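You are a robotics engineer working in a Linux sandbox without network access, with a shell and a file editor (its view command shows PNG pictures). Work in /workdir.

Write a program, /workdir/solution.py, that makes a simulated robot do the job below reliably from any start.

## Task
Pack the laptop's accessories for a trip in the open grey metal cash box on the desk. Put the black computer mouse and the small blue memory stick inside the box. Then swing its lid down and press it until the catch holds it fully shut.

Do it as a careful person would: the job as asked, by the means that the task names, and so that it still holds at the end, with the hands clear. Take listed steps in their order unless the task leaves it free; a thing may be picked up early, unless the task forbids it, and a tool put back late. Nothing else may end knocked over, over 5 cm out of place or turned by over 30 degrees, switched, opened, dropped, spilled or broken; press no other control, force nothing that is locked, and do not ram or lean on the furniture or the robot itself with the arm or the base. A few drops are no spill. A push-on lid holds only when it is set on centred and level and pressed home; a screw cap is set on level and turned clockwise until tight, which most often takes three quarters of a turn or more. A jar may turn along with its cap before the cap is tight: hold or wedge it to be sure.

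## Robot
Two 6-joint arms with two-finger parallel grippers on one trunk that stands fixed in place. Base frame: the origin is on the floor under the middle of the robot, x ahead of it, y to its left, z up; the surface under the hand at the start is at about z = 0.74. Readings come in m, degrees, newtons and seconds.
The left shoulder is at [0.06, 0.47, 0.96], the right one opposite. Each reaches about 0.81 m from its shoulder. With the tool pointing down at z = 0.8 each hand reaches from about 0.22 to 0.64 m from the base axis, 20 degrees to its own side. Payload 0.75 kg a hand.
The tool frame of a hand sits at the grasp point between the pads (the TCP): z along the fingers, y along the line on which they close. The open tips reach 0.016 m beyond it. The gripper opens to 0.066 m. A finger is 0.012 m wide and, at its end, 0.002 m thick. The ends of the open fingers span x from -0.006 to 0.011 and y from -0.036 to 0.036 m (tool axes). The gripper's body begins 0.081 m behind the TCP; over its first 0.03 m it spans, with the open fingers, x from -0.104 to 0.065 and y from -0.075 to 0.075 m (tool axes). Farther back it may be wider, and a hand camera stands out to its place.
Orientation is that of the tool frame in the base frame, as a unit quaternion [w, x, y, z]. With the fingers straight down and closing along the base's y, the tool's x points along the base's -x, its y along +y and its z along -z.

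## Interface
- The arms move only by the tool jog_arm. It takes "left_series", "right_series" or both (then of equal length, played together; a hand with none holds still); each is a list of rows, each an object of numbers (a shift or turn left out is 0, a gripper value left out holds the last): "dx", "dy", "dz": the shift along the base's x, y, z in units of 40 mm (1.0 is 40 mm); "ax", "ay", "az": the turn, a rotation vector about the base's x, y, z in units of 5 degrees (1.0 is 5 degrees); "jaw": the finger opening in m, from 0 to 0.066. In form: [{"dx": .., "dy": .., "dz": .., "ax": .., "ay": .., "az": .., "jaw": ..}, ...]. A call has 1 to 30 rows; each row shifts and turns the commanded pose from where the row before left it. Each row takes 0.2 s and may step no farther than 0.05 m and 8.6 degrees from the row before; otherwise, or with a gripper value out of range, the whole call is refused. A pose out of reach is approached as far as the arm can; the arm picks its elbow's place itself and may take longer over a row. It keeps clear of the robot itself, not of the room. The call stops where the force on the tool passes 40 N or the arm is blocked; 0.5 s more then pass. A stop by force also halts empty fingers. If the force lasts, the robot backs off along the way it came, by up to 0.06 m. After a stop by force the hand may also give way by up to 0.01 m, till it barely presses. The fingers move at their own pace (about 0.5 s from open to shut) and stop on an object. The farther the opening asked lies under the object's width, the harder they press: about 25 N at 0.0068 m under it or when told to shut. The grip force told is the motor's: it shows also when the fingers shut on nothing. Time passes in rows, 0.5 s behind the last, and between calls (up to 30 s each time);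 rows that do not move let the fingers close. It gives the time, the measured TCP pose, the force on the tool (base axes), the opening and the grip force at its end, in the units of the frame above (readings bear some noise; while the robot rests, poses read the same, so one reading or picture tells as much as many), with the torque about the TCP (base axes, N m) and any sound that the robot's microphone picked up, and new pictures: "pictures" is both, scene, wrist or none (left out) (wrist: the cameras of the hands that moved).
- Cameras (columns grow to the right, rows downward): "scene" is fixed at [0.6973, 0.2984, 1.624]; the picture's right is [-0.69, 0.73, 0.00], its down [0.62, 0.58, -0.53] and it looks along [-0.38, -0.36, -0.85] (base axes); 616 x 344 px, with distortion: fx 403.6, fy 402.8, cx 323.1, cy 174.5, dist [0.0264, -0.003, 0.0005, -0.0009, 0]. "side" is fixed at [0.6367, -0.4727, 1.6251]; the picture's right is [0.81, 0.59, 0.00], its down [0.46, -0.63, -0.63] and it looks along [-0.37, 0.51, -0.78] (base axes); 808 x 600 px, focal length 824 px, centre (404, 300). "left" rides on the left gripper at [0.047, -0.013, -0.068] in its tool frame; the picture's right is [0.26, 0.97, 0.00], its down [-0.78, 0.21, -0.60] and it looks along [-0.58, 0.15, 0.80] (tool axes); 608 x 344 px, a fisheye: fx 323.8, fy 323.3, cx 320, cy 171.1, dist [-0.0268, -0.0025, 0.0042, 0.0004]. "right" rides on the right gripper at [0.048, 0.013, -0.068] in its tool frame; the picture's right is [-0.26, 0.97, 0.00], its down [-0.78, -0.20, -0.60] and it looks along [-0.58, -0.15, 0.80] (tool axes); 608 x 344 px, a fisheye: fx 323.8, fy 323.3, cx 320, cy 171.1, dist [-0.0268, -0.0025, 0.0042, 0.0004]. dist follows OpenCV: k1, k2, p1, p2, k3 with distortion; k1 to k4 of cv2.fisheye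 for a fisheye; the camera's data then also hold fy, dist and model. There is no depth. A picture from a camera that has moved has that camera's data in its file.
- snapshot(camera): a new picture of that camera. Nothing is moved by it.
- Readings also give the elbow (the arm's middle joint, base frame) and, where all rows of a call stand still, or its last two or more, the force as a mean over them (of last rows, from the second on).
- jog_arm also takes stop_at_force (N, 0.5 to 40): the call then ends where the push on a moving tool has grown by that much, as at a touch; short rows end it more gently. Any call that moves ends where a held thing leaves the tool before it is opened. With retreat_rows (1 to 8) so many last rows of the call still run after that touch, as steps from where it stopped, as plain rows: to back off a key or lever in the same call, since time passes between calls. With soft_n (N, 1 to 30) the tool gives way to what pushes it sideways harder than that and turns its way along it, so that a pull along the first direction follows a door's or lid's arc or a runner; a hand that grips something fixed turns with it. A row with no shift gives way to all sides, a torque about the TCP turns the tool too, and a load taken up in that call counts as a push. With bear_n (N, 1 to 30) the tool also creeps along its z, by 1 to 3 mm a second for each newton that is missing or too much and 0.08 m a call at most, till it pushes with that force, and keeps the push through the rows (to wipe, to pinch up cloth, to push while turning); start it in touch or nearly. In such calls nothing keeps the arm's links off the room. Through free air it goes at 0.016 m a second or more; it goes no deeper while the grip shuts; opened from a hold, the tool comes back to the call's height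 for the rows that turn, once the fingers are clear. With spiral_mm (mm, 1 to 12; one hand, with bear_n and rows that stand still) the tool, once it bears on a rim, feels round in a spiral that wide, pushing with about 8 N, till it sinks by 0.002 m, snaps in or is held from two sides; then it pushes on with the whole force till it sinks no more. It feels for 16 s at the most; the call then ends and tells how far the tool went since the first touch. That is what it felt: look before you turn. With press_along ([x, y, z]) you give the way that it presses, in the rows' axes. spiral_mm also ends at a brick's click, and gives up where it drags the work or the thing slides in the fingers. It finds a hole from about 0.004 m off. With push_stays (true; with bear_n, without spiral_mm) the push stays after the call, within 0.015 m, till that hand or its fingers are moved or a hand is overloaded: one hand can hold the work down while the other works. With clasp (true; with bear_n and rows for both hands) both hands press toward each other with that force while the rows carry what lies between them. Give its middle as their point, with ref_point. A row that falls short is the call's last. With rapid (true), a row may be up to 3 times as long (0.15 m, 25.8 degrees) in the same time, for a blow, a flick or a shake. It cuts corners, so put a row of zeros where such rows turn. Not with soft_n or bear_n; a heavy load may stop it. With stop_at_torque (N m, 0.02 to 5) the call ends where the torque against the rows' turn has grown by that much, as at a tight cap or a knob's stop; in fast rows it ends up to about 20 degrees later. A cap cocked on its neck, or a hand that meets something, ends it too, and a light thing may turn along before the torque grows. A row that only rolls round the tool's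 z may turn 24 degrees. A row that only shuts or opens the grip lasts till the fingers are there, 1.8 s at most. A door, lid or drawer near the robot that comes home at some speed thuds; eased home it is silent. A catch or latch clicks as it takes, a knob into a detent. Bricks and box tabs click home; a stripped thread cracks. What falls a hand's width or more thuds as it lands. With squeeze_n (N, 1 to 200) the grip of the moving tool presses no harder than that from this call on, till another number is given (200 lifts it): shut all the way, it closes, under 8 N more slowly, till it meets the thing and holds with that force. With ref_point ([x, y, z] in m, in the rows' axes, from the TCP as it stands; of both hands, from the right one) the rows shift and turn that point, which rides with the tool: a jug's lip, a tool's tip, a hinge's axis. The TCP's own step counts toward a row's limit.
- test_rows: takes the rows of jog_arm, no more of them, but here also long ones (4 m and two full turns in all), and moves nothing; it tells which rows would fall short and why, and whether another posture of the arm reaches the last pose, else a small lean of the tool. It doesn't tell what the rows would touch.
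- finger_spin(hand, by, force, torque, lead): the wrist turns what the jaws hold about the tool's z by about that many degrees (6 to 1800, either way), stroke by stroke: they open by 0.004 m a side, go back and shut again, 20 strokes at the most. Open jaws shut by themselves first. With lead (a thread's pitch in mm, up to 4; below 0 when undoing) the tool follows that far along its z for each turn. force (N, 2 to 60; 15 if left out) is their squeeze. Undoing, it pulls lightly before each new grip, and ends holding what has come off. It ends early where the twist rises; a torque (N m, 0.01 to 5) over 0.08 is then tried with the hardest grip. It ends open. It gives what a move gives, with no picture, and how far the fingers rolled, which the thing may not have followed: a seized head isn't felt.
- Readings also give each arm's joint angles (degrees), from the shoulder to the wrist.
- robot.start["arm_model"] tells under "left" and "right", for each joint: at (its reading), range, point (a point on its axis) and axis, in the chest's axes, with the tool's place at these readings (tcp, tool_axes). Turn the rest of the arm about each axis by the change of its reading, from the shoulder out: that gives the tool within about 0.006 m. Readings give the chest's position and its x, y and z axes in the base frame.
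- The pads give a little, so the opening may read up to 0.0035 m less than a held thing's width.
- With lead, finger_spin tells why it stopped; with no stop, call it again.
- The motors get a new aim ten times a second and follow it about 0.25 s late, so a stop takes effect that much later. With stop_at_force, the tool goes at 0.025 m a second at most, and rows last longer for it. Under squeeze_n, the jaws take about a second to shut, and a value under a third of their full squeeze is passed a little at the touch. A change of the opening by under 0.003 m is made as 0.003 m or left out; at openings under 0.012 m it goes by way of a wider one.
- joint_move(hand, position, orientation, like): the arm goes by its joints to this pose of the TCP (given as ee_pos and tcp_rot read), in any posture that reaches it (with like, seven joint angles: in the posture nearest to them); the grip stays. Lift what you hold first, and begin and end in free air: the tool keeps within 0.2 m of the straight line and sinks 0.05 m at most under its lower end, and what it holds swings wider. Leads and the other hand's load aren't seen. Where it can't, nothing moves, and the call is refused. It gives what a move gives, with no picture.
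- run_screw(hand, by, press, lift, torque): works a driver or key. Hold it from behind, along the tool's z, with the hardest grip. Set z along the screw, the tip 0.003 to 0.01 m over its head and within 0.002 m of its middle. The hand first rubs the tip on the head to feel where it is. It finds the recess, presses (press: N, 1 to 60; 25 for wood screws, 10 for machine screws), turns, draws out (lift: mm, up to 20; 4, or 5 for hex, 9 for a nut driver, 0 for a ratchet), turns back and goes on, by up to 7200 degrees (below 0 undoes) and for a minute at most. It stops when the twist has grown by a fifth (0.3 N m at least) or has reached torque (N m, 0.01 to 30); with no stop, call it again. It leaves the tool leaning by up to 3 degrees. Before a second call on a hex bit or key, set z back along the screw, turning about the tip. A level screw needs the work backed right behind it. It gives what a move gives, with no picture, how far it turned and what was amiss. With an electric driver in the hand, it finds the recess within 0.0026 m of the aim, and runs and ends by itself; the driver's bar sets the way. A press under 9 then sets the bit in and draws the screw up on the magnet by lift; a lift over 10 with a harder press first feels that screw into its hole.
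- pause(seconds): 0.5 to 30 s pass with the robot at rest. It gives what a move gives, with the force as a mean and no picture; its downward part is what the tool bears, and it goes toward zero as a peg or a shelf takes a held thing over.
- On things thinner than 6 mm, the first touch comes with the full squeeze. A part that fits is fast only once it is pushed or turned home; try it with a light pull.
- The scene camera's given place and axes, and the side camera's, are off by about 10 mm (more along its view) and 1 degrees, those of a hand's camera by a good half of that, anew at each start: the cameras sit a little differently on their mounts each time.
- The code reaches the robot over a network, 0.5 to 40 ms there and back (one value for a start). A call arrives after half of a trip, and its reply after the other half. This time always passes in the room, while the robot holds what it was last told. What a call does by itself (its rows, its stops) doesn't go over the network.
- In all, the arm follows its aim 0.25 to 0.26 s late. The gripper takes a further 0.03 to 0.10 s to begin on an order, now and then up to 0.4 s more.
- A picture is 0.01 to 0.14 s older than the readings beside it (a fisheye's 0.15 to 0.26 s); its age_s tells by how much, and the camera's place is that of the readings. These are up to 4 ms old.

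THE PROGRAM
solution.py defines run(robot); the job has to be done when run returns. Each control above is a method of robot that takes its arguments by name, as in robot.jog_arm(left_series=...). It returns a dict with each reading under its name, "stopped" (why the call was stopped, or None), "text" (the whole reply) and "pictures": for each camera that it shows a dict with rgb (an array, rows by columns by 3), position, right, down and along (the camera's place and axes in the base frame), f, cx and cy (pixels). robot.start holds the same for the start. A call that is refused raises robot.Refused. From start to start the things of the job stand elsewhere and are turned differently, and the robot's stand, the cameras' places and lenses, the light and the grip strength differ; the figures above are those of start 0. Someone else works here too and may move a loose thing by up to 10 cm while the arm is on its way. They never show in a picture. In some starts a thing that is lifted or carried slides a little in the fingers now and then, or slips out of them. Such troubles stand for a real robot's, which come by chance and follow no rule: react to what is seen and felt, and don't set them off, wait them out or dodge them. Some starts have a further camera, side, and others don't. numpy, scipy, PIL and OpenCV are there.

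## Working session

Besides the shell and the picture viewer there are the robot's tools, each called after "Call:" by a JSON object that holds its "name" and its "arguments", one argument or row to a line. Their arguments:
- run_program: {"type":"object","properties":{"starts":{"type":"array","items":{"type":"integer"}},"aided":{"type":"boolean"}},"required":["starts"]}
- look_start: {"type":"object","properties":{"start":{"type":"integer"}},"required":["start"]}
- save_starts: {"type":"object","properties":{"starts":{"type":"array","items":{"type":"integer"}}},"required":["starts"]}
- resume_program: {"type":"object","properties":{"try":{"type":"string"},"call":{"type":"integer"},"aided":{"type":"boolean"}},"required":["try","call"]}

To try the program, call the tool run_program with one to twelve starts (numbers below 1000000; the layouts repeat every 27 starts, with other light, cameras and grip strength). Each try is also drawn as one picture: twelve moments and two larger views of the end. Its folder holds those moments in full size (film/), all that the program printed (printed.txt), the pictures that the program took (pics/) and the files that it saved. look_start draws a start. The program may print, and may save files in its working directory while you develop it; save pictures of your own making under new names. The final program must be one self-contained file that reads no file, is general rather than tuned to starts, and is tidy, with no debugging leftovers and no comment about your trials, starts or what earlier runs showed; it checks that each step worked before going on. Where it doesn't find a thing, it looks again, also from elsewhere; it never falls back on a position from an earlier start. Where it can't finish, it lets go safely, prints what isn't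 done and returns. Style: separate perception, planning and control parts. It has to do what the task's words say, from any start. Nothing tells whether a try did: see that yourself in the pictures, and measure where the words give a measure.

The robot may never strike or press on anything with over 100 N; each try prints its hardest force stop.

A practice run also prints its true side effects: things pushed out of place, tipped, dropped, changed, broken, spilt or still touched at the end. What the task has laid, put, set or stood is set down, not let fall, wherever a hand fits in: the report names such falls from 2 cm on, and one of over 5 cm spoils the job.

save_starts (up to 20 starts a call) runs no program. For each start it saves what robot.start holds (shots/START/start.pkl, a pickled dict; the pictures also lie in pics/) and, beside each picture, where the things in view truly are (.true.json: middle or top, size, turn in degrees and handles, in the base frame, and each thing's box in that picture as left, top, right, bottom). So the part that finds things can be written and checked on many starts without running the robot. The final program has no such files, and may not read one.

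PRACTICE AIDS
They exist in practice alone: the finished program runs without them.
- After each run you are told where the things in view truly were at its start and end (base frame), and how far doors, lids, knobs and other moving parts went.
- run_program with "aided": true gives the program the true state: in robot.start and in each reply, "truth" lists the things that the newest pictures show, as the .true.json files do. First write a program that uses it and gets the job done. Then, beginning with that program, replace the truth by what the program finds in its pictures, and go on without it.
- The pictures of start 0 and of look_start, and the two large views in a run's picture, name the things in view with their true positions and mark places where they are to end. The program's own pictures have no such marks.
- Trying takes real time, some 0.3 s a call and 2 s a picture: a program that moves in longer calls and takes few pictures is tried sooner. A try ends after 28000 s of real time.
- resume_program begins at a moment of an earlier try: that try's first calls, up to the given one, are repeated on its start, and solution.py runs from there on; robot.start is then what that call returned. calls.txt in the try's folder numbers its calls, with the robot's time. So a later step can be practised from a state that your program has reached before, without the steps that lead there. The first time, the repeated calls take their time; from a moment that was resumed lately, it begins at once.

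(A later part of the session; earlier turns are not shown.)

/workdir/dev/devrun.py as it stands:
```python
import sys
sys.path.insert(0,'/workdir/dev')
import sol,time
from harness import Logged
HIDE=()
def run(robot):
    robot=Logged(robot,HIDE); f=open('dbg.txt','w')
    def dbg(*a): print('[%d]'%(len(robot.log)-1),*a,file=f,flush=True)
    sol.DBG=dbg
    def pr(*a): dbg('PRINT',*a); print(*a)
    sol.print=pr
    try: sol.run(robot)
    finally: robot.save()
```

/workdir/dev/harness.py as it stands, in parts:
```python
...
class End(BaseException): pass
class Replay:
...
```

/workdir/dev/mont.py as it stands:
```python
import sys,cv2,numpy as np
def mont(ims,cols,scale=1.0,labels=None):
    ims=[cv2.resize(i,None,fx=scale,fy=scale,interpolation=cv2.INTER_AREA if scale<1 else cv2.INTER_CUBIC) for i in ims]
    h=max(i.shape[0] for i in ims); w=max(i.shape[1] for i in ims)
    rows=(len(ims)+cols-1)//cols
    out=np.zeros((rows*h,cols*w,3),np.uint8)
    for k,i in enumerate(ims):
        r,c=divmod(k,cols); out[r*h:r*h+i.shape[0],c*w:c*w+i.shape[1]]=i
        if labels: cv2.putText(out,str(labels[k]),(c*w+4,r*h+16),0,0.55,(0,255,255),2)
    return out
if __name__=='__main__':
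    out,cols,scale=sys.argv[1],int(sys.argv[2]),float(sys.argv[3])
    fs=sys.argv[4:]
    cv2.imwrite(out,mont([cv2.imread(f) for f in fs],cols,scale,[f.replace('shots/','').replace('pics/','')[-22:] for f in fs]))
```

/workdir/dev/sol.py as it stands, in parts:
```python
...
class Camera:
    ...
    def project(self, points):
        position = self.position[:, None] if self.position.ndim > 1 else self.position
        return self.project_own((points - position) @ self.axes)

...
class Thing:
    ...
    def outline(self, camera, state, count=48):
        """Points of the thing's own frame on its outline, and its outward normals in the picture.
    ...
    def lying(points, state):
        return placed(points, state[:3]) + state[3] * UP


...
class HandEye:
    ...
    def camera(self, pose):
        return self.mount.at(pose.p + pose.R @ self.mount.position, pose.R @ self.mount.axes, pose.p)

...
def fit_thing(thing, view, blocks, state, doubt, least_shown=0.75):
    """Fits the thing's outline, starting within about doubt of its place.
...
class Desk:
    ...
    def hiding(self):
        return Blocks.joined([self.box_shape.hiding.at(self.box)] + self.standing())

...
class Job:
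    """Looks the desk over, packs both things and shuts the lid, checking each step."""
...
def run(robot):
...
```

Call:
{"name": "run_program", "arguments": {
  "starts": [108,112]
}}

```text
start 108: the program ran to its end; ended at 465 s after 266 calls; force stops 0; side effects: none; picture: runs/015_start108/film.png
truly, at the start (base frame, m): computer mouse middle [0.542, 0.091, 0.757], turned 85.0 degrees; cash box top [0.389, -0.156, 0.744], turned -18.0 degrees; memory stick middle [0.235, 0.067, 0.744], turned 132.0 degrees; cash box lid middle [0.43, -0.032, 0.874], turned to 105.0 degrees (shut 0.0, open 105.0); cash box middle [0.389, -0.156, 0.766], turned -18.0 degrees; laptop enter key middle [0.457, 0.242, 0.757], slid to -0.0 (shut 0.0, open 0.001); laptop period key middle [0.434, 0.288, 0.757], slid to -0.0 (shut 0.0, open 0.001); laptop semicolon key middle [0.457, 0.277, 0.757], slid to -0.0 (shut 0.0, open 0.001); laptop delete key middle [0.502, 0.238, 0.757], slid to -0.0 (shut 0.0, open 0.001); laptop comma key middle [0.434, 0.311, 0.757], slid to -0.0 (shut 0.0, open 0.001); laptop p key middle [0.479, 0.277, 0.757], slid to -0.0 (shut 0.0, open 0.001); laptop l key middle [0.457, 0.299, 0.757], slid to -0.0 (shut 0.0, open 0.001); laptop power button middle [0.532, 0.22, 0.757], slid to -0.0 (shut 0.0, open 0.001); laptop zero key middle [0.502, 0.277, 0.757], slid to -0.0 (shut 0.0, open 0.001); laptop o key middle [0.479, 0.299, 0.757], slid to -0.0 (shut 0.0, open 0.001); laptop m key middle [0.434, 0.333, 0.757], slid to -0.0 (shut 0.0, open 0.001)
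truly, at the end (base frame, m): computer mouse middle [0.346, -0.128, 0.761], turned 134.0 degrees; memory stick middle [0.442, -0.17, 0.748], turned 14.0 degrees; cash box lid middle [0.388, -0.158, 0.816], turned to -0.0 degrees (shut 0.0, open 105.0); document envelope middle [0.544, 0.771, 0.962], turned -89.0 degrees; stuffed envelope middle [0.555, 0.776, 0.967], turned -93.0 degrees; agenda middle [0.552, 0.767, 0.947], turned -89.0 degrees; magazine middle [0.554, 0.772, 0.955], turned -89.0 degrees; report middle [0.553, 0.773, 0.937], turned -88.0 degrees; document envelope middle [0.541, 0.774, 0.895], turned -91.0 degrees; stuffed envelope middle [0.544, 0.785, 0.901], turned -87.0 degrees; report middle [0.554, 0.784, 0.885], turned -88.0 degrees; time book middle [0.553, 0.773, 0.875], turned -88.0 degrees; laptop shift key middle [0.434, 0.495, 0.757], slid to -0.0 (shut 0.0, open 0.001); tied cable hank middle [0.486, -0.726, 0.778], turned -29.0 degrees; tied cable hank middle [0.42, -0.835, 0.763], turned -30.0 degrees; stuffed envelope middle [0.546, 0.778, 0.843], turned -91.0 degrees
truly, parts that move: cash box lid turns from 0 (shut) to 105 (open) degrees: 105 at the start, -0 to 105 on the way, -0 at the end; laptop enter key slides from 0 (shut) to 1 (open) mm: -0 at the start, -0 to -0 on the way, -0 at the end; laptop period key slides from 0 (shut) to 1 (open) mm: -0 at the start, -0 to -0 on the way, -0 at the end; laptop semicolon key slides from 0 (shut) to 1 (open) mm: -0 at the start, -0 to -0 on the way, -0 at the end; laptop delete key slides from 0 (shut) to 1 (open) mm: -0 at the start, -0 to -0 on the way, -0 at the end; laptop comma key slides from 0 (shut) to 1 (open) mm: -0 at the start, -0 to -0 on the way, -0 at the end;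 laptop p key slides from 0 (shut) to 1 (open) mm: -0 at the start, -0 to -0 on the way, -0 at the end; laptop l key slides from 0 (shut) to 1 (open) mm: -0 at the start, -0 to -0 on the way, -0 at the end
Done: the mouse and the memory stick are in the box and its lid is shut.

start 112: the program ran to its end; ended at 205 s after 145 calls; force stops 0; side effects: none; picture: runs/015_start112/film.png
truly, at the start (base frame, m): computer mouse middle [0.509, 0.007, 0.757], turned -139.0 degrees; cash box top [0.362, -0.158, 0.744], turned 178.0 degrees; memory stick middle [0.326, 0.091, 0.744], turned -83.0 degrees; cash box lid middle [0.357, -0.288, 0.874], turned to 105.0 degrees (shut 0.0, open 105.0); laptop enter key middle [0.457, 0.192, 0.757], slid to -0.0 (shut 0.0, open 0.001); cash box middle [0.362, -0.158, 0.766], turned 178.0 degrees; laptop period key middle [0.434, 0.238, 0.757], slid to -0.0 (shut 0.0, open 0.001); laptop semicolon key middle [0.457, 0.227, 0.757], slid to -0.0 (shut 0.0, open 0.001); laptop delete key middle [0.502, 0.188, 0.757], slid to -0.0 (shut 0.0, open 0.001); laptop comma key middle [0.434, 0.261, 0.757], slid to -0.0 (shut 0.0, open 0.001); laptop p key middle [0.479, 0.227, 0.757], slid to -0.0 (shut 0.0, open 0.001); laptop l key middle [0.457, 0.249, 0.757], slid to -0.0 (shut 0.0, open 0.001); laptop power button middle [0.532, 0.17, 0.757], slid to -0.0 (shut 0.0, open 0.001); laptop m key middle [0.434, 0.283, 0.757], slid to -0.0 (shut 0.0, open 0.001); laptop o key middle [0.479, 0.249, 0.757], slid to -0.0 (shut 0.0, open 0.001); laptop zero key middle [0.502, 0.227, 0.757], slid to -0.0 (shut 0.0, open 0.001)
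truly, at the end (base frame, m): computer mouse middle [0.406, -0.167, 0.761], turned 138.0 degrees; cash box top [0.362, -0.158, 0.744], turned 178.0 degrees; memory stick middle [0.295, -0.166, 0.748], turned 29.0 degrees; cash box lid middle [0.362, -0.156, 0.816], turned to -0.0 degrees (shut 0.0, open 105.0); document envelope middle [0.544, 0.721, 0.962], turned -89.0 degrees; stuffed envelope middle [0.555, 0.726, 0.967], turned -93.0 degrees; magazine middle [0.554, 0.722, 0.955], turned -89.0 degrees; agenda middle [0.552, 0.717, 0.947], turned -89.0 degrees; report middle [0.553, 0.723, 0.937], turned -88.0 degrees; document envelope middle [0.541, 0.724, 0.895], turned -91.0 degrees; report middle [0.554, 0.734, 0.885], turned -88.0 degrees; time book middle [0.553, 0.723, 0.875], turned -88.0 degrees; stuffed envelope middle [0.546, 0.728, 0.843], turned -91.0 degrees; magazine middle [0.553, 0.715, 0.837], turned -88.0 degrees
truly, parts that move: cash box lid turns from 0 (shut) to 105 (open) degrees: 105 at the start, -0 to 105 on the way, -0 at the end; laptop enter key slides from 0 (shut) to 1 (open) mm: -0 at the start, -0 to -0 on the way, -0 at the end; laptop period key slides from 0 (shut) to 1 (open) mm: -0 at the start, -0 to -0 on the way, -0 at the end; laptop semicolon key slides from 0 (shut) to 1 (open) mm: -0 at the start, -0 to -0 on the way, -0 at the end; laptop delete key slides from 0 (shut) to 1 (open) mm: -0 at the start, -0 to -0 on the way, -0 at the end; laptop comma key slides from 0 (shut) to 1 (open) mm: -0 at the start, -0 to -0 on the way, -0 at the end; laptop p key slides from 0 (shut) to 1 (open) mm: -0 at the start, -0 to -0 on the way, -0 at the end; laptop l key slides from 0 (shut) to 1 (open) mm: -0 at the start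, -0 to -0 on the way, -0 at the end
Done: the mouse and the memory stick are in the box and its lid is shut.
```

View /workdir/runs/015_start108/film.png

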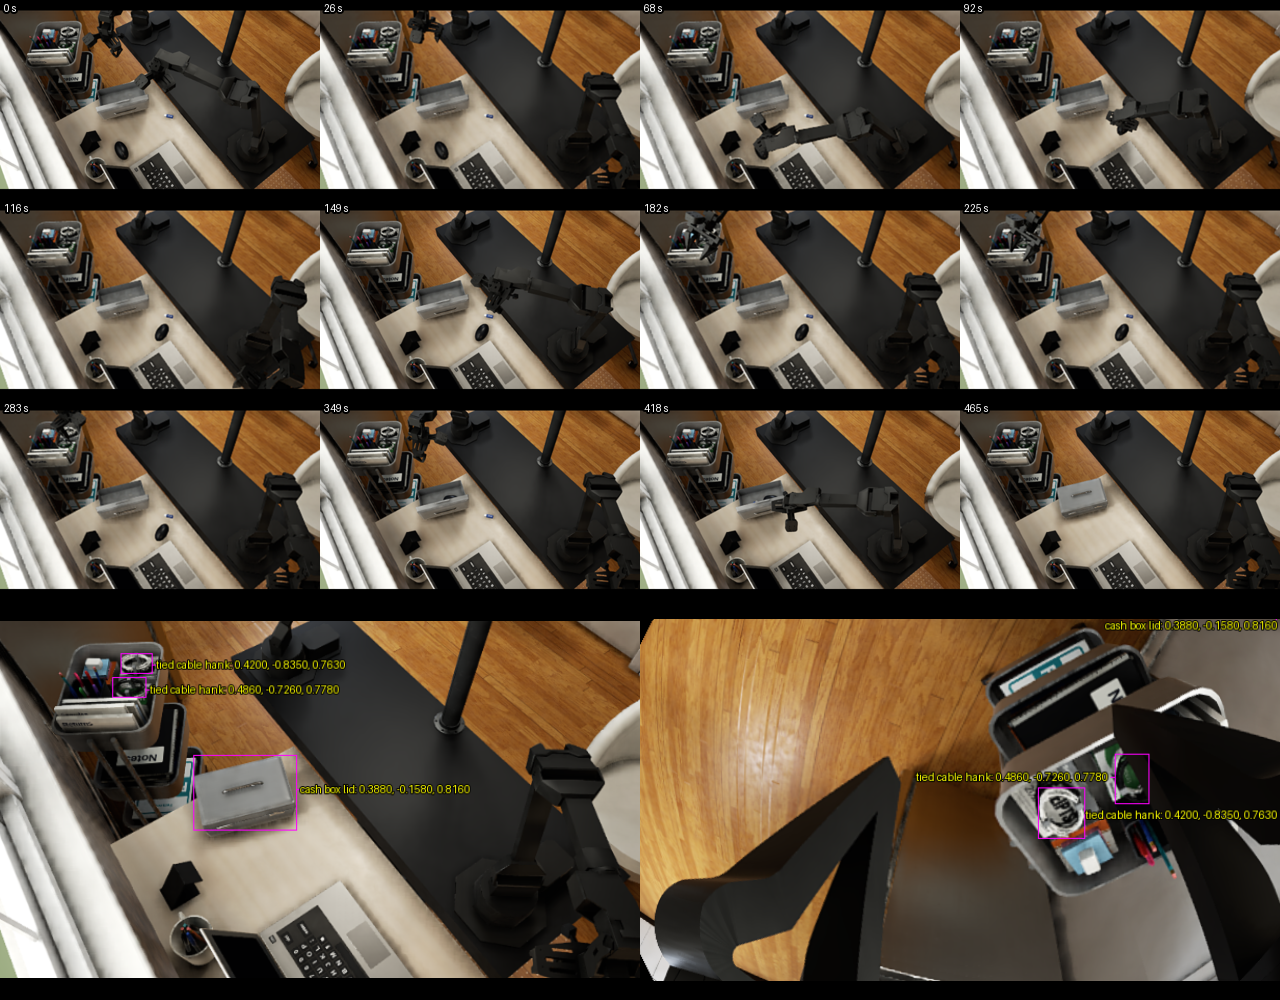

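```bash
cd /workdir && cat runs/015_start108/printed.txt; ls runs/015_start108; cat dev/harness.py dev/inhand.py dev/calls.py; cat runs/014_start52/*.txt | head -80
```

```text
Done: the mouse and the memory stick are in the box and its lid is shut.
calls.txt
film
film.png
pics
printed.txt
solution.py
import pickle
class Logged:
    """Records all replies (dev only)."""
    def __init__(s,robot,hide=()):
        s._r=robot; s.Refused=robot.Refused; s.start=dict(robot.start)
        s.start['pictures']={k:v for k,v in robot.start['pictures'].items() if k not in hide}
        s.log=[('start',{},s.start)]
    def __getattr__(s,n):
        def call(**kw):
            r=getattr(s._r,n)(**kw); s.log.append((n,kw,r)); return r
        return call
    def save(s): pickle.dump(s.log,open('log.pkl','wb'))
class End(BaseException): pass
class Replay:
    class Refused(Exception): pass
    def __init__(s,path,hide=()):
        s.log=pickle.load(open(path,'rb')); s.start=dict(s.log[0][2]); s.i=0
        s.start['pictures']={k:v for k,v in s.start['pictures'].items() if k not in hide}
    def __getattr__(s,n):
        def call(**kw):
            s.i+=1
            if s.i>=len(s.log): raise End()
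            m,k,r=s.log[s.i]
            if m!=n or k.get('camera')!=kw.get('camera'): raise End(f'diverged at {s.i}')
            return r
        return call
import sys,pickle,cv2,numpy as np
from sol import *
import sol
from mont import mont
log=pickle.load(open(sys.argv[1]+'/log.pkl','rb'))
class R: start=log[0][2]
rig=Rig(R); arm=rig.arms['left']
for n,k,r in log[:20]:
    if 'left' in r.get('pictures',{}): arm.eye.learn(r['pictures']['left']['rgb'])
cam=arm.eye.mount; print(arm.eye.change.round(4))
S=MOUSE.surface-[0,0,.017]; ims=[]
def outline(x):
    P=S@(turn(x[3:])@DOWN).T+x[:3]; px=cam.project(P)
    c=cv2.convexHull(px.astype(np.float32),returnPoints=False)[:,0]
    t=unit(np.roll(px[c],-1,0)-np.roll(px[c],1,0)); return c,px[c],t[:,::-1]*[1,-1]
for i in map(int,sys.argv[2:]):
    rgb=log[i][2]['pictures']['left']['rgb']; g=cv2.GaussianBlur(rgb.astype(np.float32).mean(2),(0,0),.8)
    j=i
    while log[j][0]!='jog_arm': j-=1
    arm.read(log[j][2]); hid=arm.eye.finger_mask(arm.opening)
    x0=np.r_[0.0025,0,0.002,turn_vector(arm.reading.R.T@DOWN)*[1,1,0]]
    up=arm.reading.R[2]; v=np.cross([0,0,-1],up); x0[3:]=v
    x=x0.copy()
    for reach in (30,20,12,8,5,4):
        c,px,n=outline(x); f,ok=dark_rim(g,px,n,reach); ok&=cam.shows(px,4)&(sample(hid,px,False)==0)
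        res=lambda x:np.sum((cam.project(S[c]@(turn(x[3:])@DOWN).T+x[:3])-f)*n,-1)[ok]*3/reach
        x,_=robust_fit(res,x,x0,np.array([.02,.01,.01,.02,.02,.3]))
    im=((rgb[...,::-1]/255.)**.55*255).astype(np.uint8).copy()
    for xx,col in((x0,(0,255,0)),(x,(0,0,255))): cv2.polylines(im,[outline(xx)[1].astype(np.int32)],True,col,1)
    ims.append(im[:300,120:500]); print(i,arm.opening,(x[:3]*1e3).round(1),(x[3:]/DEG).round(1))
cv2.imwrite('../pics/log.png',mont(ims,4,0.9))
import sys,pickle,numpy as np
log=pickle.load(open(sys.argv[1]+'/log.pkl','rb'))
for i in range(int(sys.argv[2]),int(sys.argv[3])+1):
    n,k,r=log[i]
    if n!='jog_arm': print(i,k.get('camera')); continue
    h='left' if 'left_series' in k else 'right'
    rows=k[h+'_series']; d=np.sum([[x.get(c,0) for c in('dx','dy','dz')] for x in rows],0)*40
    print(i,h[0],len(rows),d.round(),(np.array(r[h+'_ee_pos'])*1e3).round(1),r[h+'_gripper_width'],r[h+'_grasp_force'],r[h+'_ft_force'],np.round(np.array(r[h+'_joint angles'])[[0,1,3,4,5,6]]).astype(int),rows[0].get('jaw',''),(r['stopped'] or '')[:60],r.get('heard') or '')
1 7.0 s jog_arm
2 9.8 s jog_arm
3 9.8 s snapshot
4 12.2 s jog_arm
5 12.2 s snapshot
6 15.3 s jog_arm
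7 15.3 s snapshot
8 17.9 s jog_arm
9 17.9 s snapshot
10 22.9 s jog_arm
11 28.1 s jog_arm
12 28.1 s snapshot
13 30.8 s jog_arm
14 30.8 s snapshot
15 33.4 s jog_arm
16 33.4 s snapshot
17 39.8 s jog_arm
18 39.8 s snapshot
19 39.8 s snapshot
20 68.7 s jog_arm
21 70.2 s jog_arm
22 70.9 s jog_arm
23 70.9 s snapshot
24 72.1 s jog_arm
25 72.9 s jog_arm
26 72.9 s snapshot
27 73.8 s jog_arm
28 73.8 s snapshot
29 74.6 s jog_arm
30 75.3 s jog_arm
31 76.0 s jog_arm
32 76.7 s jog_arm
33 77.4 s jog_arm
34 78.1 s jog_arm
35 78.8 s jog_arm
36 79.5 s jog_arm
37 80.7 s jog_arm
38 80.7 s snapshot
39 80.7 s snapshot
40 81.6 s jog_arm
41 81.6 s snapshot
42 81.6 s snapshot
43 83.3 s jog_arm
44 84.4 s jog_arm
45 85.7 s jog_arm
46 86.8 s jog_arm
47 90.5 s jog_arm
48 90.5 s snapshot
49 90.5 s snapshot
50 90.6 s snapshot
51 96.8 s jog_arm
52 97.7 s jog_arm
53 97.7 s snapshot
54 98.8 s jog_arm
55 98.8 s snapshot
56 99.7 s jog_arm
57 99.7 s snapshot
58 100.5 s jog_arm
59 101.2 s jog_arm
60 101.9 s jog_arm
61 102.6 s jog_arm
62 103.3 s jog_arm
63 104.0 s jog_arm
64 104.8 s jog_arm
65 105.5 s jog_arm
66 106.2 s jog_arm
67 107.1 s jog_arm
68 108.2 s jog_arm
69 108.2 s snapshot
70 108.2 s snapshot
71 109.1 s jog_arm
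72 109.1 s snapshot
73 109.1 s snapshot
74 110.9 s jog_arm
75 112.0 s jog_arm
76 113.3 s jog_arm
77 114.5 s jog_arm
78 118.1 s jog_arm
79 118.1 s snapshot
80 118.2 s snapshot
```

```bash
cd /workdir && awk '{printf "%s:%s:%s ", $1,$2,substr($4,1,1)}' runs/015_start108/calls.txt | cut -c1-2600; ls runs/015_start108/pics | tr '\n' ' ' | cut -c1-2500; cp dev/devrun.py solution.py
```

```text
1:5.6:j 2:7.8:j 3:7.8:s 4:10.5:j 5:10.5:s 6:13.5:j 7:13.5:s 8:16.1:j 9:16.1:s 10:21.0:j 11:26.1:j 12:26.2:s 13:28.8:j 14:28.8:s 15:31.4:j 16:31.4:s 17:37.8:j 18:37.8:s 19:37.9:s 20:67.8:j 21:69.8:j 22:70.6:j 23:71.3:j 24:71.3:s 25:72.5:j 26:72.5:s 27:73.4:j 28:73.5:s 29:74.2:j 30:74.9:j 31:75.6:j 32:76.5:j 33:77.3:j 34:78.0:j 35:78.7:j 36:79.5:j 37:80.2:j 38:81.0:j 39:81.7:j 40:82.4:j 41:83.1:j 42:84.0:j 43:85.2:j 44:87.1:j 45:91.8:j 46:91.8:s 47:91.8:s 48:93.1:j 49:93.8:j 50:94.6:j 51:95.3:j 52:96.0:j 53:96.7:j 54:97.4:j 55:98.2:j 56:98.9:j 57:99.6:j 58:100.3:j 59:101.0:j 60:101.8:j 61:102.6:j 62:103.3:j 63:104.2:j 64:106.1:j 65:106.1:s 66:115.8:j 67:118.1:j 68:124.8:j 69:129.9:j 70:130.6:j 71:130.7:s 72:131.4:j 73:138.1:j 74:143.0:j 75:148.7:j 76:148.8:s 77:148.8:s 78:148.8:s 79:157.3:j 80:164.0:j 81:168.9:j 82:169.6:j 83:170.3:j 84:170.3:s 85:171.5:j 86:172.4:j 87:172.4:s 88:173.4:j 89:173.4:s 90:175.0:j 91:181.7:j 92:187.4:j 93:193.2:j 94:193.2:s 95:193.2:s 96:193.3:s 97:201.8:j 98:208.4:j 99:213.4:j 100:214.1:j 101:214.1:s 102:215.3:j 103:216.0:j 104:216.0:s 105:216.8:j 106:216.8:s 107:218.4:j 108:225.1:j 109:230.6:j 110:236.3:j 111:236.3:s 112:236.3:s 113:236.3:s 114:242.0:j 115:247.7:j 116:247.7:s 117:253.7:j 118:260.4:j 119:261.5:j 120:261.5:s 121:264.5:j 122:264.5:s 123:267.9:j 124:268.0:s 125:271.1:j 126:271.1:s 127:276.6:j 128:283.3:j 129:284.6:j 130:284.6:s 131:288.2:j 132:288.2:s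 133:292.1:j 134:292.1:s 135:302.0:j 136:303.3:j 137:304.0:j 138:304.8:j 139:304.8:s 140:305.9:j 141:306.6:j 142:306.7:s 143:307.6:j 144:307.7:s 145:308.6:j 146:309.3:j 147:310.0:j 148:310.8:j 149:311.5:j 150:312.2:j 151:313.0:j 152:313.7:j 153:314.4:j 154:315.1:j 155:315.8:j 156:316.7:j 157:317.4:j 158:318.1:j 159:319.2:j 160:321.1:j 161:327.8:j 162:332.0:j 163:332.1:s 164:332.1:s 165:333.5:j 166:334.2:j 167:335.0:j 168:335.7:j 169:336.4:j 170:337.1:j 171:337.8:j 172:338.6:j 173:339.3:j 174:340.0:j 175:340.7:j 176:341.4:j 177:342.2:j 178:343.1:j 179:345.0:j 180:345.0:s 181:348.7:j 182:348.8:s 183:348.8:s 184:348.8:s 185:352.9:j 186:358.3:j 187:359.1:j 188:359.1:s 189:360.3:j 190:361.0:j 191:361.0:s 192:361.9:j 193:362.0:s 194:362.7:j 195:363.4:j 196:364.2:j 197:365.0:j 198:365.7:j 199:366.4:j 200:367.1:j 201:367.8:j 202:368.6:j 203:369.4:j 204:370.1:j 205:370.8:j 206:371.9:j 207:373.9:j 208:380.7:j 209:383.3:j 210:383.3:s 211:383.3:s 212:384.7:j 213:385.4:j 214:386.1:j 215:386.9:j 216:387.6:j 217:388.3:j 218:389.0:j 219:389.8:j 220:390.5:j 221:391.2:j 222:391.9:j 223:392.6:j 224:393.3:j 225:394.1:j 226:395.2:j 227:397.1:j 228:397.1:s 229:398.3:j 230:401.3:j 231:401.
000_left.json 000_left.png 000_right.json 000_right.png 000_scene.json 000_scene.png 000_side.json 000_side.png 004_left.json 004_left.png 006_left.json 006_left.png 009_left.json 009_left.png 011_left.json 011_left.png 016_right.json 016_right.png 018_right.json 018_right.png 021_right.json 021_right.png 024_scene.json 024_scene.png 025_side.json 025_side.png 031_left.json 031_left.png 033_left.json 033_left.png 036_left.json 036_left.png 057_scene.json 057_scene.png 058_side.json 058_side.png 078_left.json 078_left.png 086_right.json 086_right.png 093_left.json 093_left.png 094_scene.json 094_scene.png 095_side.json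 095_side.png 103_right.json 103_right.png 106_right.json 106_right.png 108_right.json 108_right.png 115_left.json 115_left.png 116_scene.json 116_scene.png 117_side.json 117_side.png 123_right.json 123_right.png 126_right.json 126_right.png 128_right.json 128_right.png 134_left.json 134_left.png 135_scene.json 135_scene.png 136_side.json 136_side.png 139_right.json 139_right.png 144_left.json 144_left.png 146_left.json 146_left.png 149_left.json 149_left.png 151_left.json 151_left.png 156_right.json 156_right.png 158_right.json 158_right.png 160_right.json 160_right.png 166_right.json 166_right.png 169_right.json 169_right.png 171_right.json 171_right.png 191_scene.json 191_scene.png 192_side.json 192_side.png 208_right.json 208_right.png 210_right.json 210_right.png 211_scene.json 211_scene.png 212_side.json 212_side.png 216_right.json 216_right.png 219_right.json 219_right.png 221_right.json 221_right.png 239_scene.json 239_scene.png 240_side.json 240_side.png 257_right.json 257_right.png 260_right.json 260_right.png 261_scene.json 261_scene.png 262_side.json 262_side.png 267_scene.json 267_scene.png 268_side.json 268_side.png 278_scene.json 278_scene.png 279_side.json 279_side.png 293_right.json 293_right.png 294_scene.json 294_scene.png 295_side.json 295_side.png 
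```

Call:
{"name": "run_program", "arguments": {
  "starts": [108]
}}

```text
start 108: the program ran to its end; ended at 1643 s after 702 calls; force stops 0; side effects: none; picture: runs/016_start108/film.png
truly, at the start (base frame, m): computer mouse middle [0.542, 0.091, 0.757], turned 85.0 degrees; cash box top [0.389, -0.156, 0.744], turned -18.0 degrees; memory stick middle [0.235, 0.067, 0.744], turned 132.0 degrees; cash box lid middle [0.43, -0.032, 0.874], turned to 105.0 degrees (shut 0.0, open 105.0); cash box middle [0.389, -0.156, 0.766], turned -18.0 degrees; laptop enter key middle [0.457, 0.242, 0.757], slid to -0.0 (shut 0.0, open 0.001); laptop period key middle [0.434, 0.288, 0.757], slid to -0.0 (shut 0.0, open 0.001); laptop semicolon key middle [0.457, 0.277, 0.757], slid to -0.0 (shut 0.0, open 0.001); laptop delete key middle [0.502, 0.238, 0.757], slid to -0.0 (shut 0.0, open 0.001); laptop comma key middle [0.434, 0.311, 0.757], slid to -0.0 (shut 0.0, open 0.001); laptop p key middle [0.479, 0.277, 0.757], slid to -0.0 (shut 0.0, open 0.001); laptop l key middle [0.457, 0.299, 0.757], slid to -0.0 (shut 0.0, open 0.001); laptop power button middle [0.532, 0.22, 0.757], slid to -0.0 (shut 0.0, open 0.001); laptop zero key middle [0.502, 0.277, 0.757], slid to -0.0 (shut 0.0, open 0.001); laptop o key middle [0.479, 0.299, 0.757], slid to -0.0 (shut 0.0, open 0.001); laptop m key middle [0.434, 0.333, 0.757], slid to -0.0 (shut 0.0, open 0.001)
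truly, at the end (base frame, m): computer mouse middle [0.344, -0.129, 0.761], turned 135.0 degrees; cash box lid middle [0.388, -0.158, 0.816], turned to -0.0 degrees (shut 0.0, open 105.0); document envelope middle [0.544, 0.771, 0.962], turned -89.0 degrees; agenda middle [0.552, 0.767, 0.947], turned -89.0 degrees; magazine middle [0.554, 0.772, 0.955], turned -89.0 degrees; report middle [0.553, 0.773, 0.937], turned -88.0 degrees; document envelope middle [0.541, 0.774, 0.895], turned -91.0 degrees; stuffed envelope middle [0.544, 0.785, 0.901], turned -87.0 degrees; report middle [0.554, 0.784, 0.885], turned -88.0 degrees; time book middle [0.553, 0.773, 0.875], turned -88.0 degrees; laptop shift key middle [0.434, 0.495, 0.757], slid to -0.0 (shut 0.0, open 0.001); tied cable hank middle [0.486, -0.726, 0.778], turned -29.0 degrees; tied cable hank middle [0.42, -0.835, 0.763], turned -30.0 degrees; stuffed envelope middle [0.546, 0.778, 0.843], turned -91.0 degrees
truly, parts that move: cash box lid turns from 0 (shut) to 105 (open) degrees: 105 at the start, -0 to 105 on the way, -0 at the end; laptop enter key slides from 0 (shut) to 1 (open) mm: -0 at the start, -0 to -0 on the way, -0 at the end; laptop period key slides from 0 (shut) to 1 (open) mm: -0 at the start, -0 to -0 on the way, -0 at the end; laptop semicolon key slides from 0 (shut) to 1 (open) mm: -0 at the start, -0 to -0 on the way, -0 at the end; laptop delete key slides from 0 (shut) to 1 (open) mm: -0 at the start, -0 to -0 on the way, -0 at the end; laptop comma key slides from 0 (shut) to 1 (open) mm: -0 at the start, -0 to -0 on the way, -0 at the end; laptop p key slides from 0 (shut) to 1 (open) mm: -0 at the start, -0 to -0 on the way, -0 at the end; laptop l key slides from 0 (shut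) to 1 (open) mm: -0 at the start, -0 to -0 on the way, -0 at the end
Trying again: the computer mouse was not found.
Left for later: the computer mouse was not found.
Trying again: the computer mouse was not found.
Left for later: the computer mouse was not found.
Done: the mouse and the memory stick are in the box and its lid is shut.
```

```bash
cd /workdir && grep -v "feel left" runs/016_start108/dbg.txt | cut -c1-220 | head -90; cat dev/showlog.py dev/replay.py
```

```text
[19] survey [ 0.393 -0.153  5.967] {'laptop': array([0.434, 0.366, 4.717]), 'mug': array([ 0.686,  0.141, -0.004]), 'phone stand': array([ 0.654, -0.022,  4.71 ]), 'computer mouse': array([0.541, 0.096, 1.496, 0.   ]), '
[19] computer mouse [0.541 0.096 1.496 0.   ] left [-16.  -4.] 266
[24]   close [-2.5 -1.3  1.   0. ] support 0.97
[26]   close [-0.8  1.9  0.6  0. ] support 0.86
[28]   close [ 1.3 -2.1  0.8  0. ] support 0.79
[41]   touch short -1.4
[43]   grip 0.0592 [ 1.1  0.6 -2. ]
[44]  to [0.32  0.13  3.665 0.   ] relay
[47]   box check (array([-0.4,  0.6,  0. ]), array([0.7 , 0.66]))
[61]   rests short 1.3 0.0592
[65]   close [-6.5 -0.1 -1.9  0. ] support 1.00
[65] computer mouse [0.314 0.13  3.632 0.   ] right [-32.   0.] 388
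[81] computer mouse [0.318 0.13  0.506 0.   ] right [-32.   0.] 29
[98] computer mouse [0.317 0.13  0.506 0.   ] right [-32.   0.] 29
[132] computer mouse [0.318 0.13  0.505 0.   ] right [-32.   0.] 29
[174] computer mouse [0.319 0.131 0.496 0.   ] right [-32.   0.] 28
[215] computer mouse [0.319 0.13  0.496 0.   ] right [-32.   0.] 28
[221]   close [  6.1 -12.1  -3.5   0. ] support 0.71
[275] PRINT Trying again: the computer mouse was not found.
[313] PRINT Left for later: the computer mouse was not found.
[313] memory stick [0.233 0.074 2.323 0.   ] right [-8.  0.] 133
[317]   close [ 1.7 -3.  -2.2  0. ] support 1.00
[320]   close [-2.2 -0.5 -0.5  0. ] support 1.00
[322]   close [ 0.4 -0.4  0.2  0. ] support 1.00
[329]   touch short 4.0
[331]   grip 0.017 [1.2 0.6 3.8]
[332]  to [ 4.350e-01 -1.690e-01  6.491e+00  4.000e-03] in box
[336]   box check (array([-0.1, -0.8, -0. ]), array([0.66, 0.66]))
[350]   rests short 1.7 0.017
[354]   close [1.1 1.8 0.3 0. ] support 1.00
[359]   box check (array([-1.1, -0.6, -0.1]), array([0.52, 0.69, 0.57]))
[359]   contents computer mouse None
[363]   contents memory stick None
[367] computer mouse [0.318 0.129 0.516 0.   ] right [-32.   0.] 30
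[383] computer mouse [0.318 0.13  0.508 0.   ] right [-32.   0.] 29
[395] computer mouse [0.318 0.13  0.505 0.   ] right [-32.   0.] 29
[436] computer mouse [0.318 0.131 0.499 0.   ] right [-32.   0.] 29
[469] computer mouse [0.317 0.129 0.503 0.   ] right [-32.   0.] 29
[522] computer mouse [0.318 0.131 0.502 0.   ] right [-32.   0.] 29
[570] PRINT Trying again: the computer mouse was not found.
[604] PRINT Left for later: the computer mouse was not found.
[608]   box check (array([-0.3,  0.5, -0. ]), array([0.59, 0.69, 0.61]))
[608]   contents computer mouse None
[612]   contents memory stick None
[616] computer mouse [0.318 0.129 0.51  0.   ] right [-32.   0.] 29
[637]   touch short -2.8
[639]   grip 0.059 [ 2.1  0.3 -2.9]
[640]  to [ 3.530e-01 -1.290e-01  8.585e+00  4.000e-03] in box
[644]   box check (array([-0.3, -0.1, -0. ]), array([0.62, 0.65]))
[656]   rests short 9.5 0.059
[668]   box check (array([-1.5, -0. , -0. ]), array([0.64, 0.69, 0.59]))
[668]   contents computer mouse [ 0.35  -0.13   2.325  0.   ]
[668]   contents memory stick [ 0.436 -0.162  0.25   0.   ]
[670] plan_swing left [0.369 0.068 0.948] [-0.   -0.41 -0.91]
[675]   box check (array([-0.5,  0.7, -0. ]), array([0.64, 0.66]))
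[679]   swung 1 [ 1. -1. -1.]
[681] plan_press right [ 0.375 -0.206  0.881] [ 0.  0. -1.]
[686]   box check (array([ 3.2, -3.6,  0.1]), array([0.65, 0.52]))
[695]   pressed 0 8.7 [-6.3 -3.8 20.5]
[701]   lid [array([0.61, 0.68, 0.52]), array([0.32, 0.39, 0.35])]
[701] PRINT Done: the mouse and the memory stick are in the box and its lid is shut.
import sys,pickle,cv2,numpy as np
sys.path.insert(0,'/workdir/dev')
from mont import mont
log=pickle.load(open(sys.argv[1]+'/log.pkl','rb'))
a,b=int(sys.argv[2]),int(sys.argv[3])
srcs=sys.argv[4].split(',') if len(sys.argv)>4 else ('left','right')
ims=[];lab=[]
for i,(n,k,r) in enumerate(log):
    if a<=i<=b and n=='snapshot' and k['camera'] in srcs:
        ims.append(r['pictures'][k['camera']]['rgb'][...,::-1].copy()); lab.append(f"{i} {k['camera']}")
cv2.imwrite('/workdir/pics/log.png',mont(ims,3,float(sys.argv[5]) if len(sys.argv)>5 else 0.75,lab)); print(lab)
import sys,sol
from harness import *
r=Replay(sys.argv[1]+'/log.pkl')
sol.DBG=lambda *a: print('[%d]'%r.i,*a)
try: sol.run(r)
except End as e: print('end',e)
```

```bash
cd /workdir && python dev/showlog.py runs/016_start108 66 104 right,left 0.75
```

```text
['72 right', '74 right', '79 left', '87 right', '89 right', '91 right', '96 left', '104 right']
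```

View /workdir/pics/log.png

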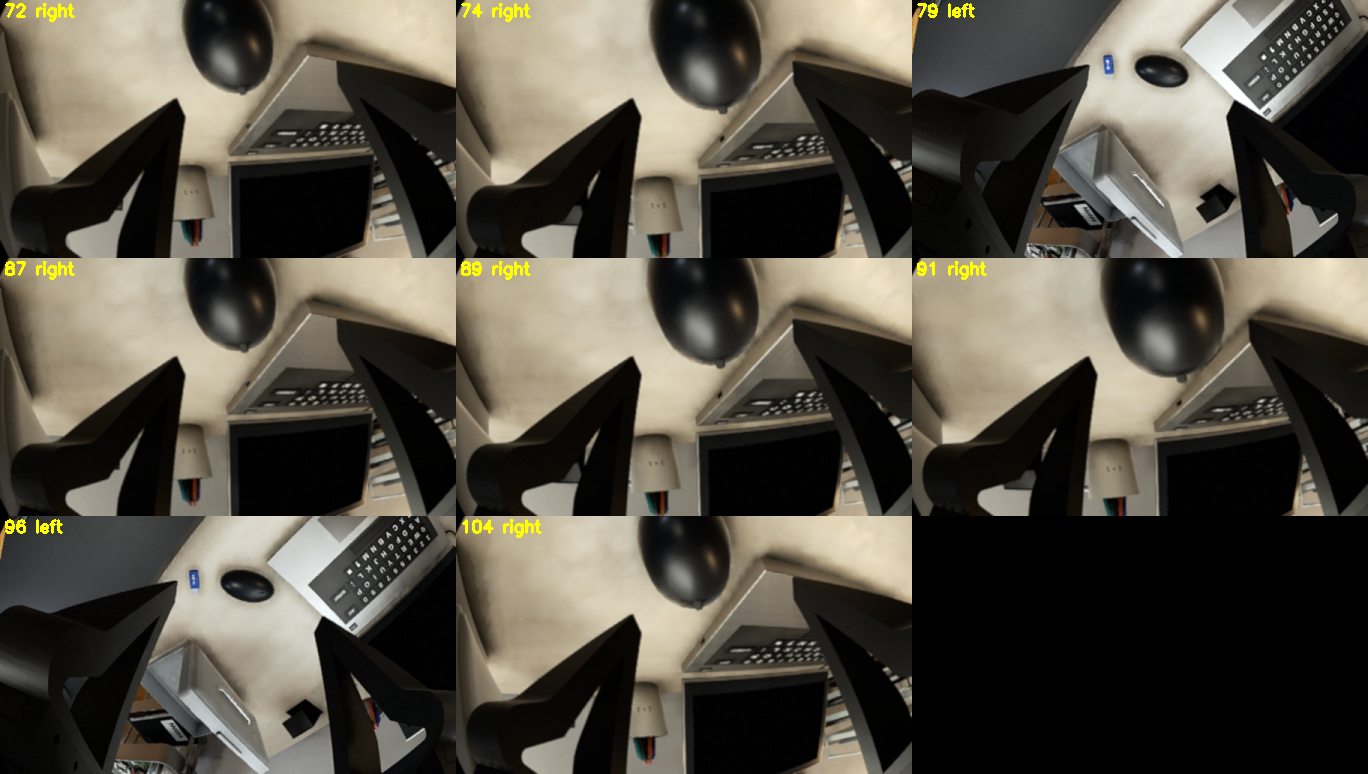

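```bash
cd /workdir/dev && cat > closeup.py <<'EOF'
"""replay a run and draw the fits of look_closely: closeup.py RUN first last"""
import sys,sol,cv2,numpy as np,pickle
from harness import *
from mont import mont
r=Replay(sys.argv[1]+'/log.pkl'); a,b=int(sys.argv[2]),int(sys.argv[3])
ims=[];lab=[];cases=[]
orig=sol.Job.look_closely
def lc(self,arm,thing,expected):
    i=r.i+1
    shot=self.rig.shot
    keep=[]
    def sh(*x):
        s=shot(*x); keep.append(s); return s
    self.rig.shot=sh
    res=orig(self,arm,thing,expected)
    del self.rig.shot
    if a<=i<=b:
        view=self.rig.view(keep[0]); exp=np.r_[expected[:3],self.desk.things[thing][3]]
        cases.append((i,thing.name,view,self.desk.hiding(),exp))
        s=sol.fit_thing(thing,view,self.desk.hiding(),exp,0.4*thing.half[1],least_shown=.55)
        im=((keep[0].rgb[...,::-1]/255.)**.6*255).astype(np.uint8).copy()
        for st,col in((exp,(0,255,0)),(s.state,(0,0,255))):
            p,_=thing.outline(view.camera,st); cv2.polylines(im,[(view.camera.project(thing.lying(p,st))*8).astype(np.int32)],True,col,1,cv2.LINE_AA,3)
        ims.append(im[:200,150:460]); lab.append('%d %.2f'%(i,s.support)); print(i,((s.state-exp)*[1e3,1e3,57,1e3]).round(1),s.support,res is not None)
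    if i>=b: raise End()
    return res
sol.Job.look_closely=lc
try: sol.run(r)
except End as e: print('end',e)
cv2.imwrite('/workdir/pics/log.png',mont(ims,3,1.4,lab))
EOF
python closeup.py ../runs/016_start108 20 104
```

```text
24 [-2.5 -1.3  1.   0. ] 0.9705882352941176 True
26 [-0.8  1.9  0.6  0. ] 0.8648648648648649 True
28 [ 1.3 -2.1  0.8  0. ] 0.7894736842105263 True
65 [-6.5 -0.1 -1.9  0. ] 1.0 True
72 [  9.7 -12.5  -2.8   0. ] 0.5555555555555556 True
74 [-0.2  1.5  0.1  0. ] 0.4722222222222222 False
87 [  6.9 -12.   -3.7   0. ] 0.6857142857142857 True
89 [-3.4 -2.   0.4  0. ] 0.5588235294117647 True
91 [-2.2 -0.6  0.7  0. ] 0.4444444444444444 False
104 [11.8 -2.9 10.3  0. ] 0.47368421052631576 False
end 
```

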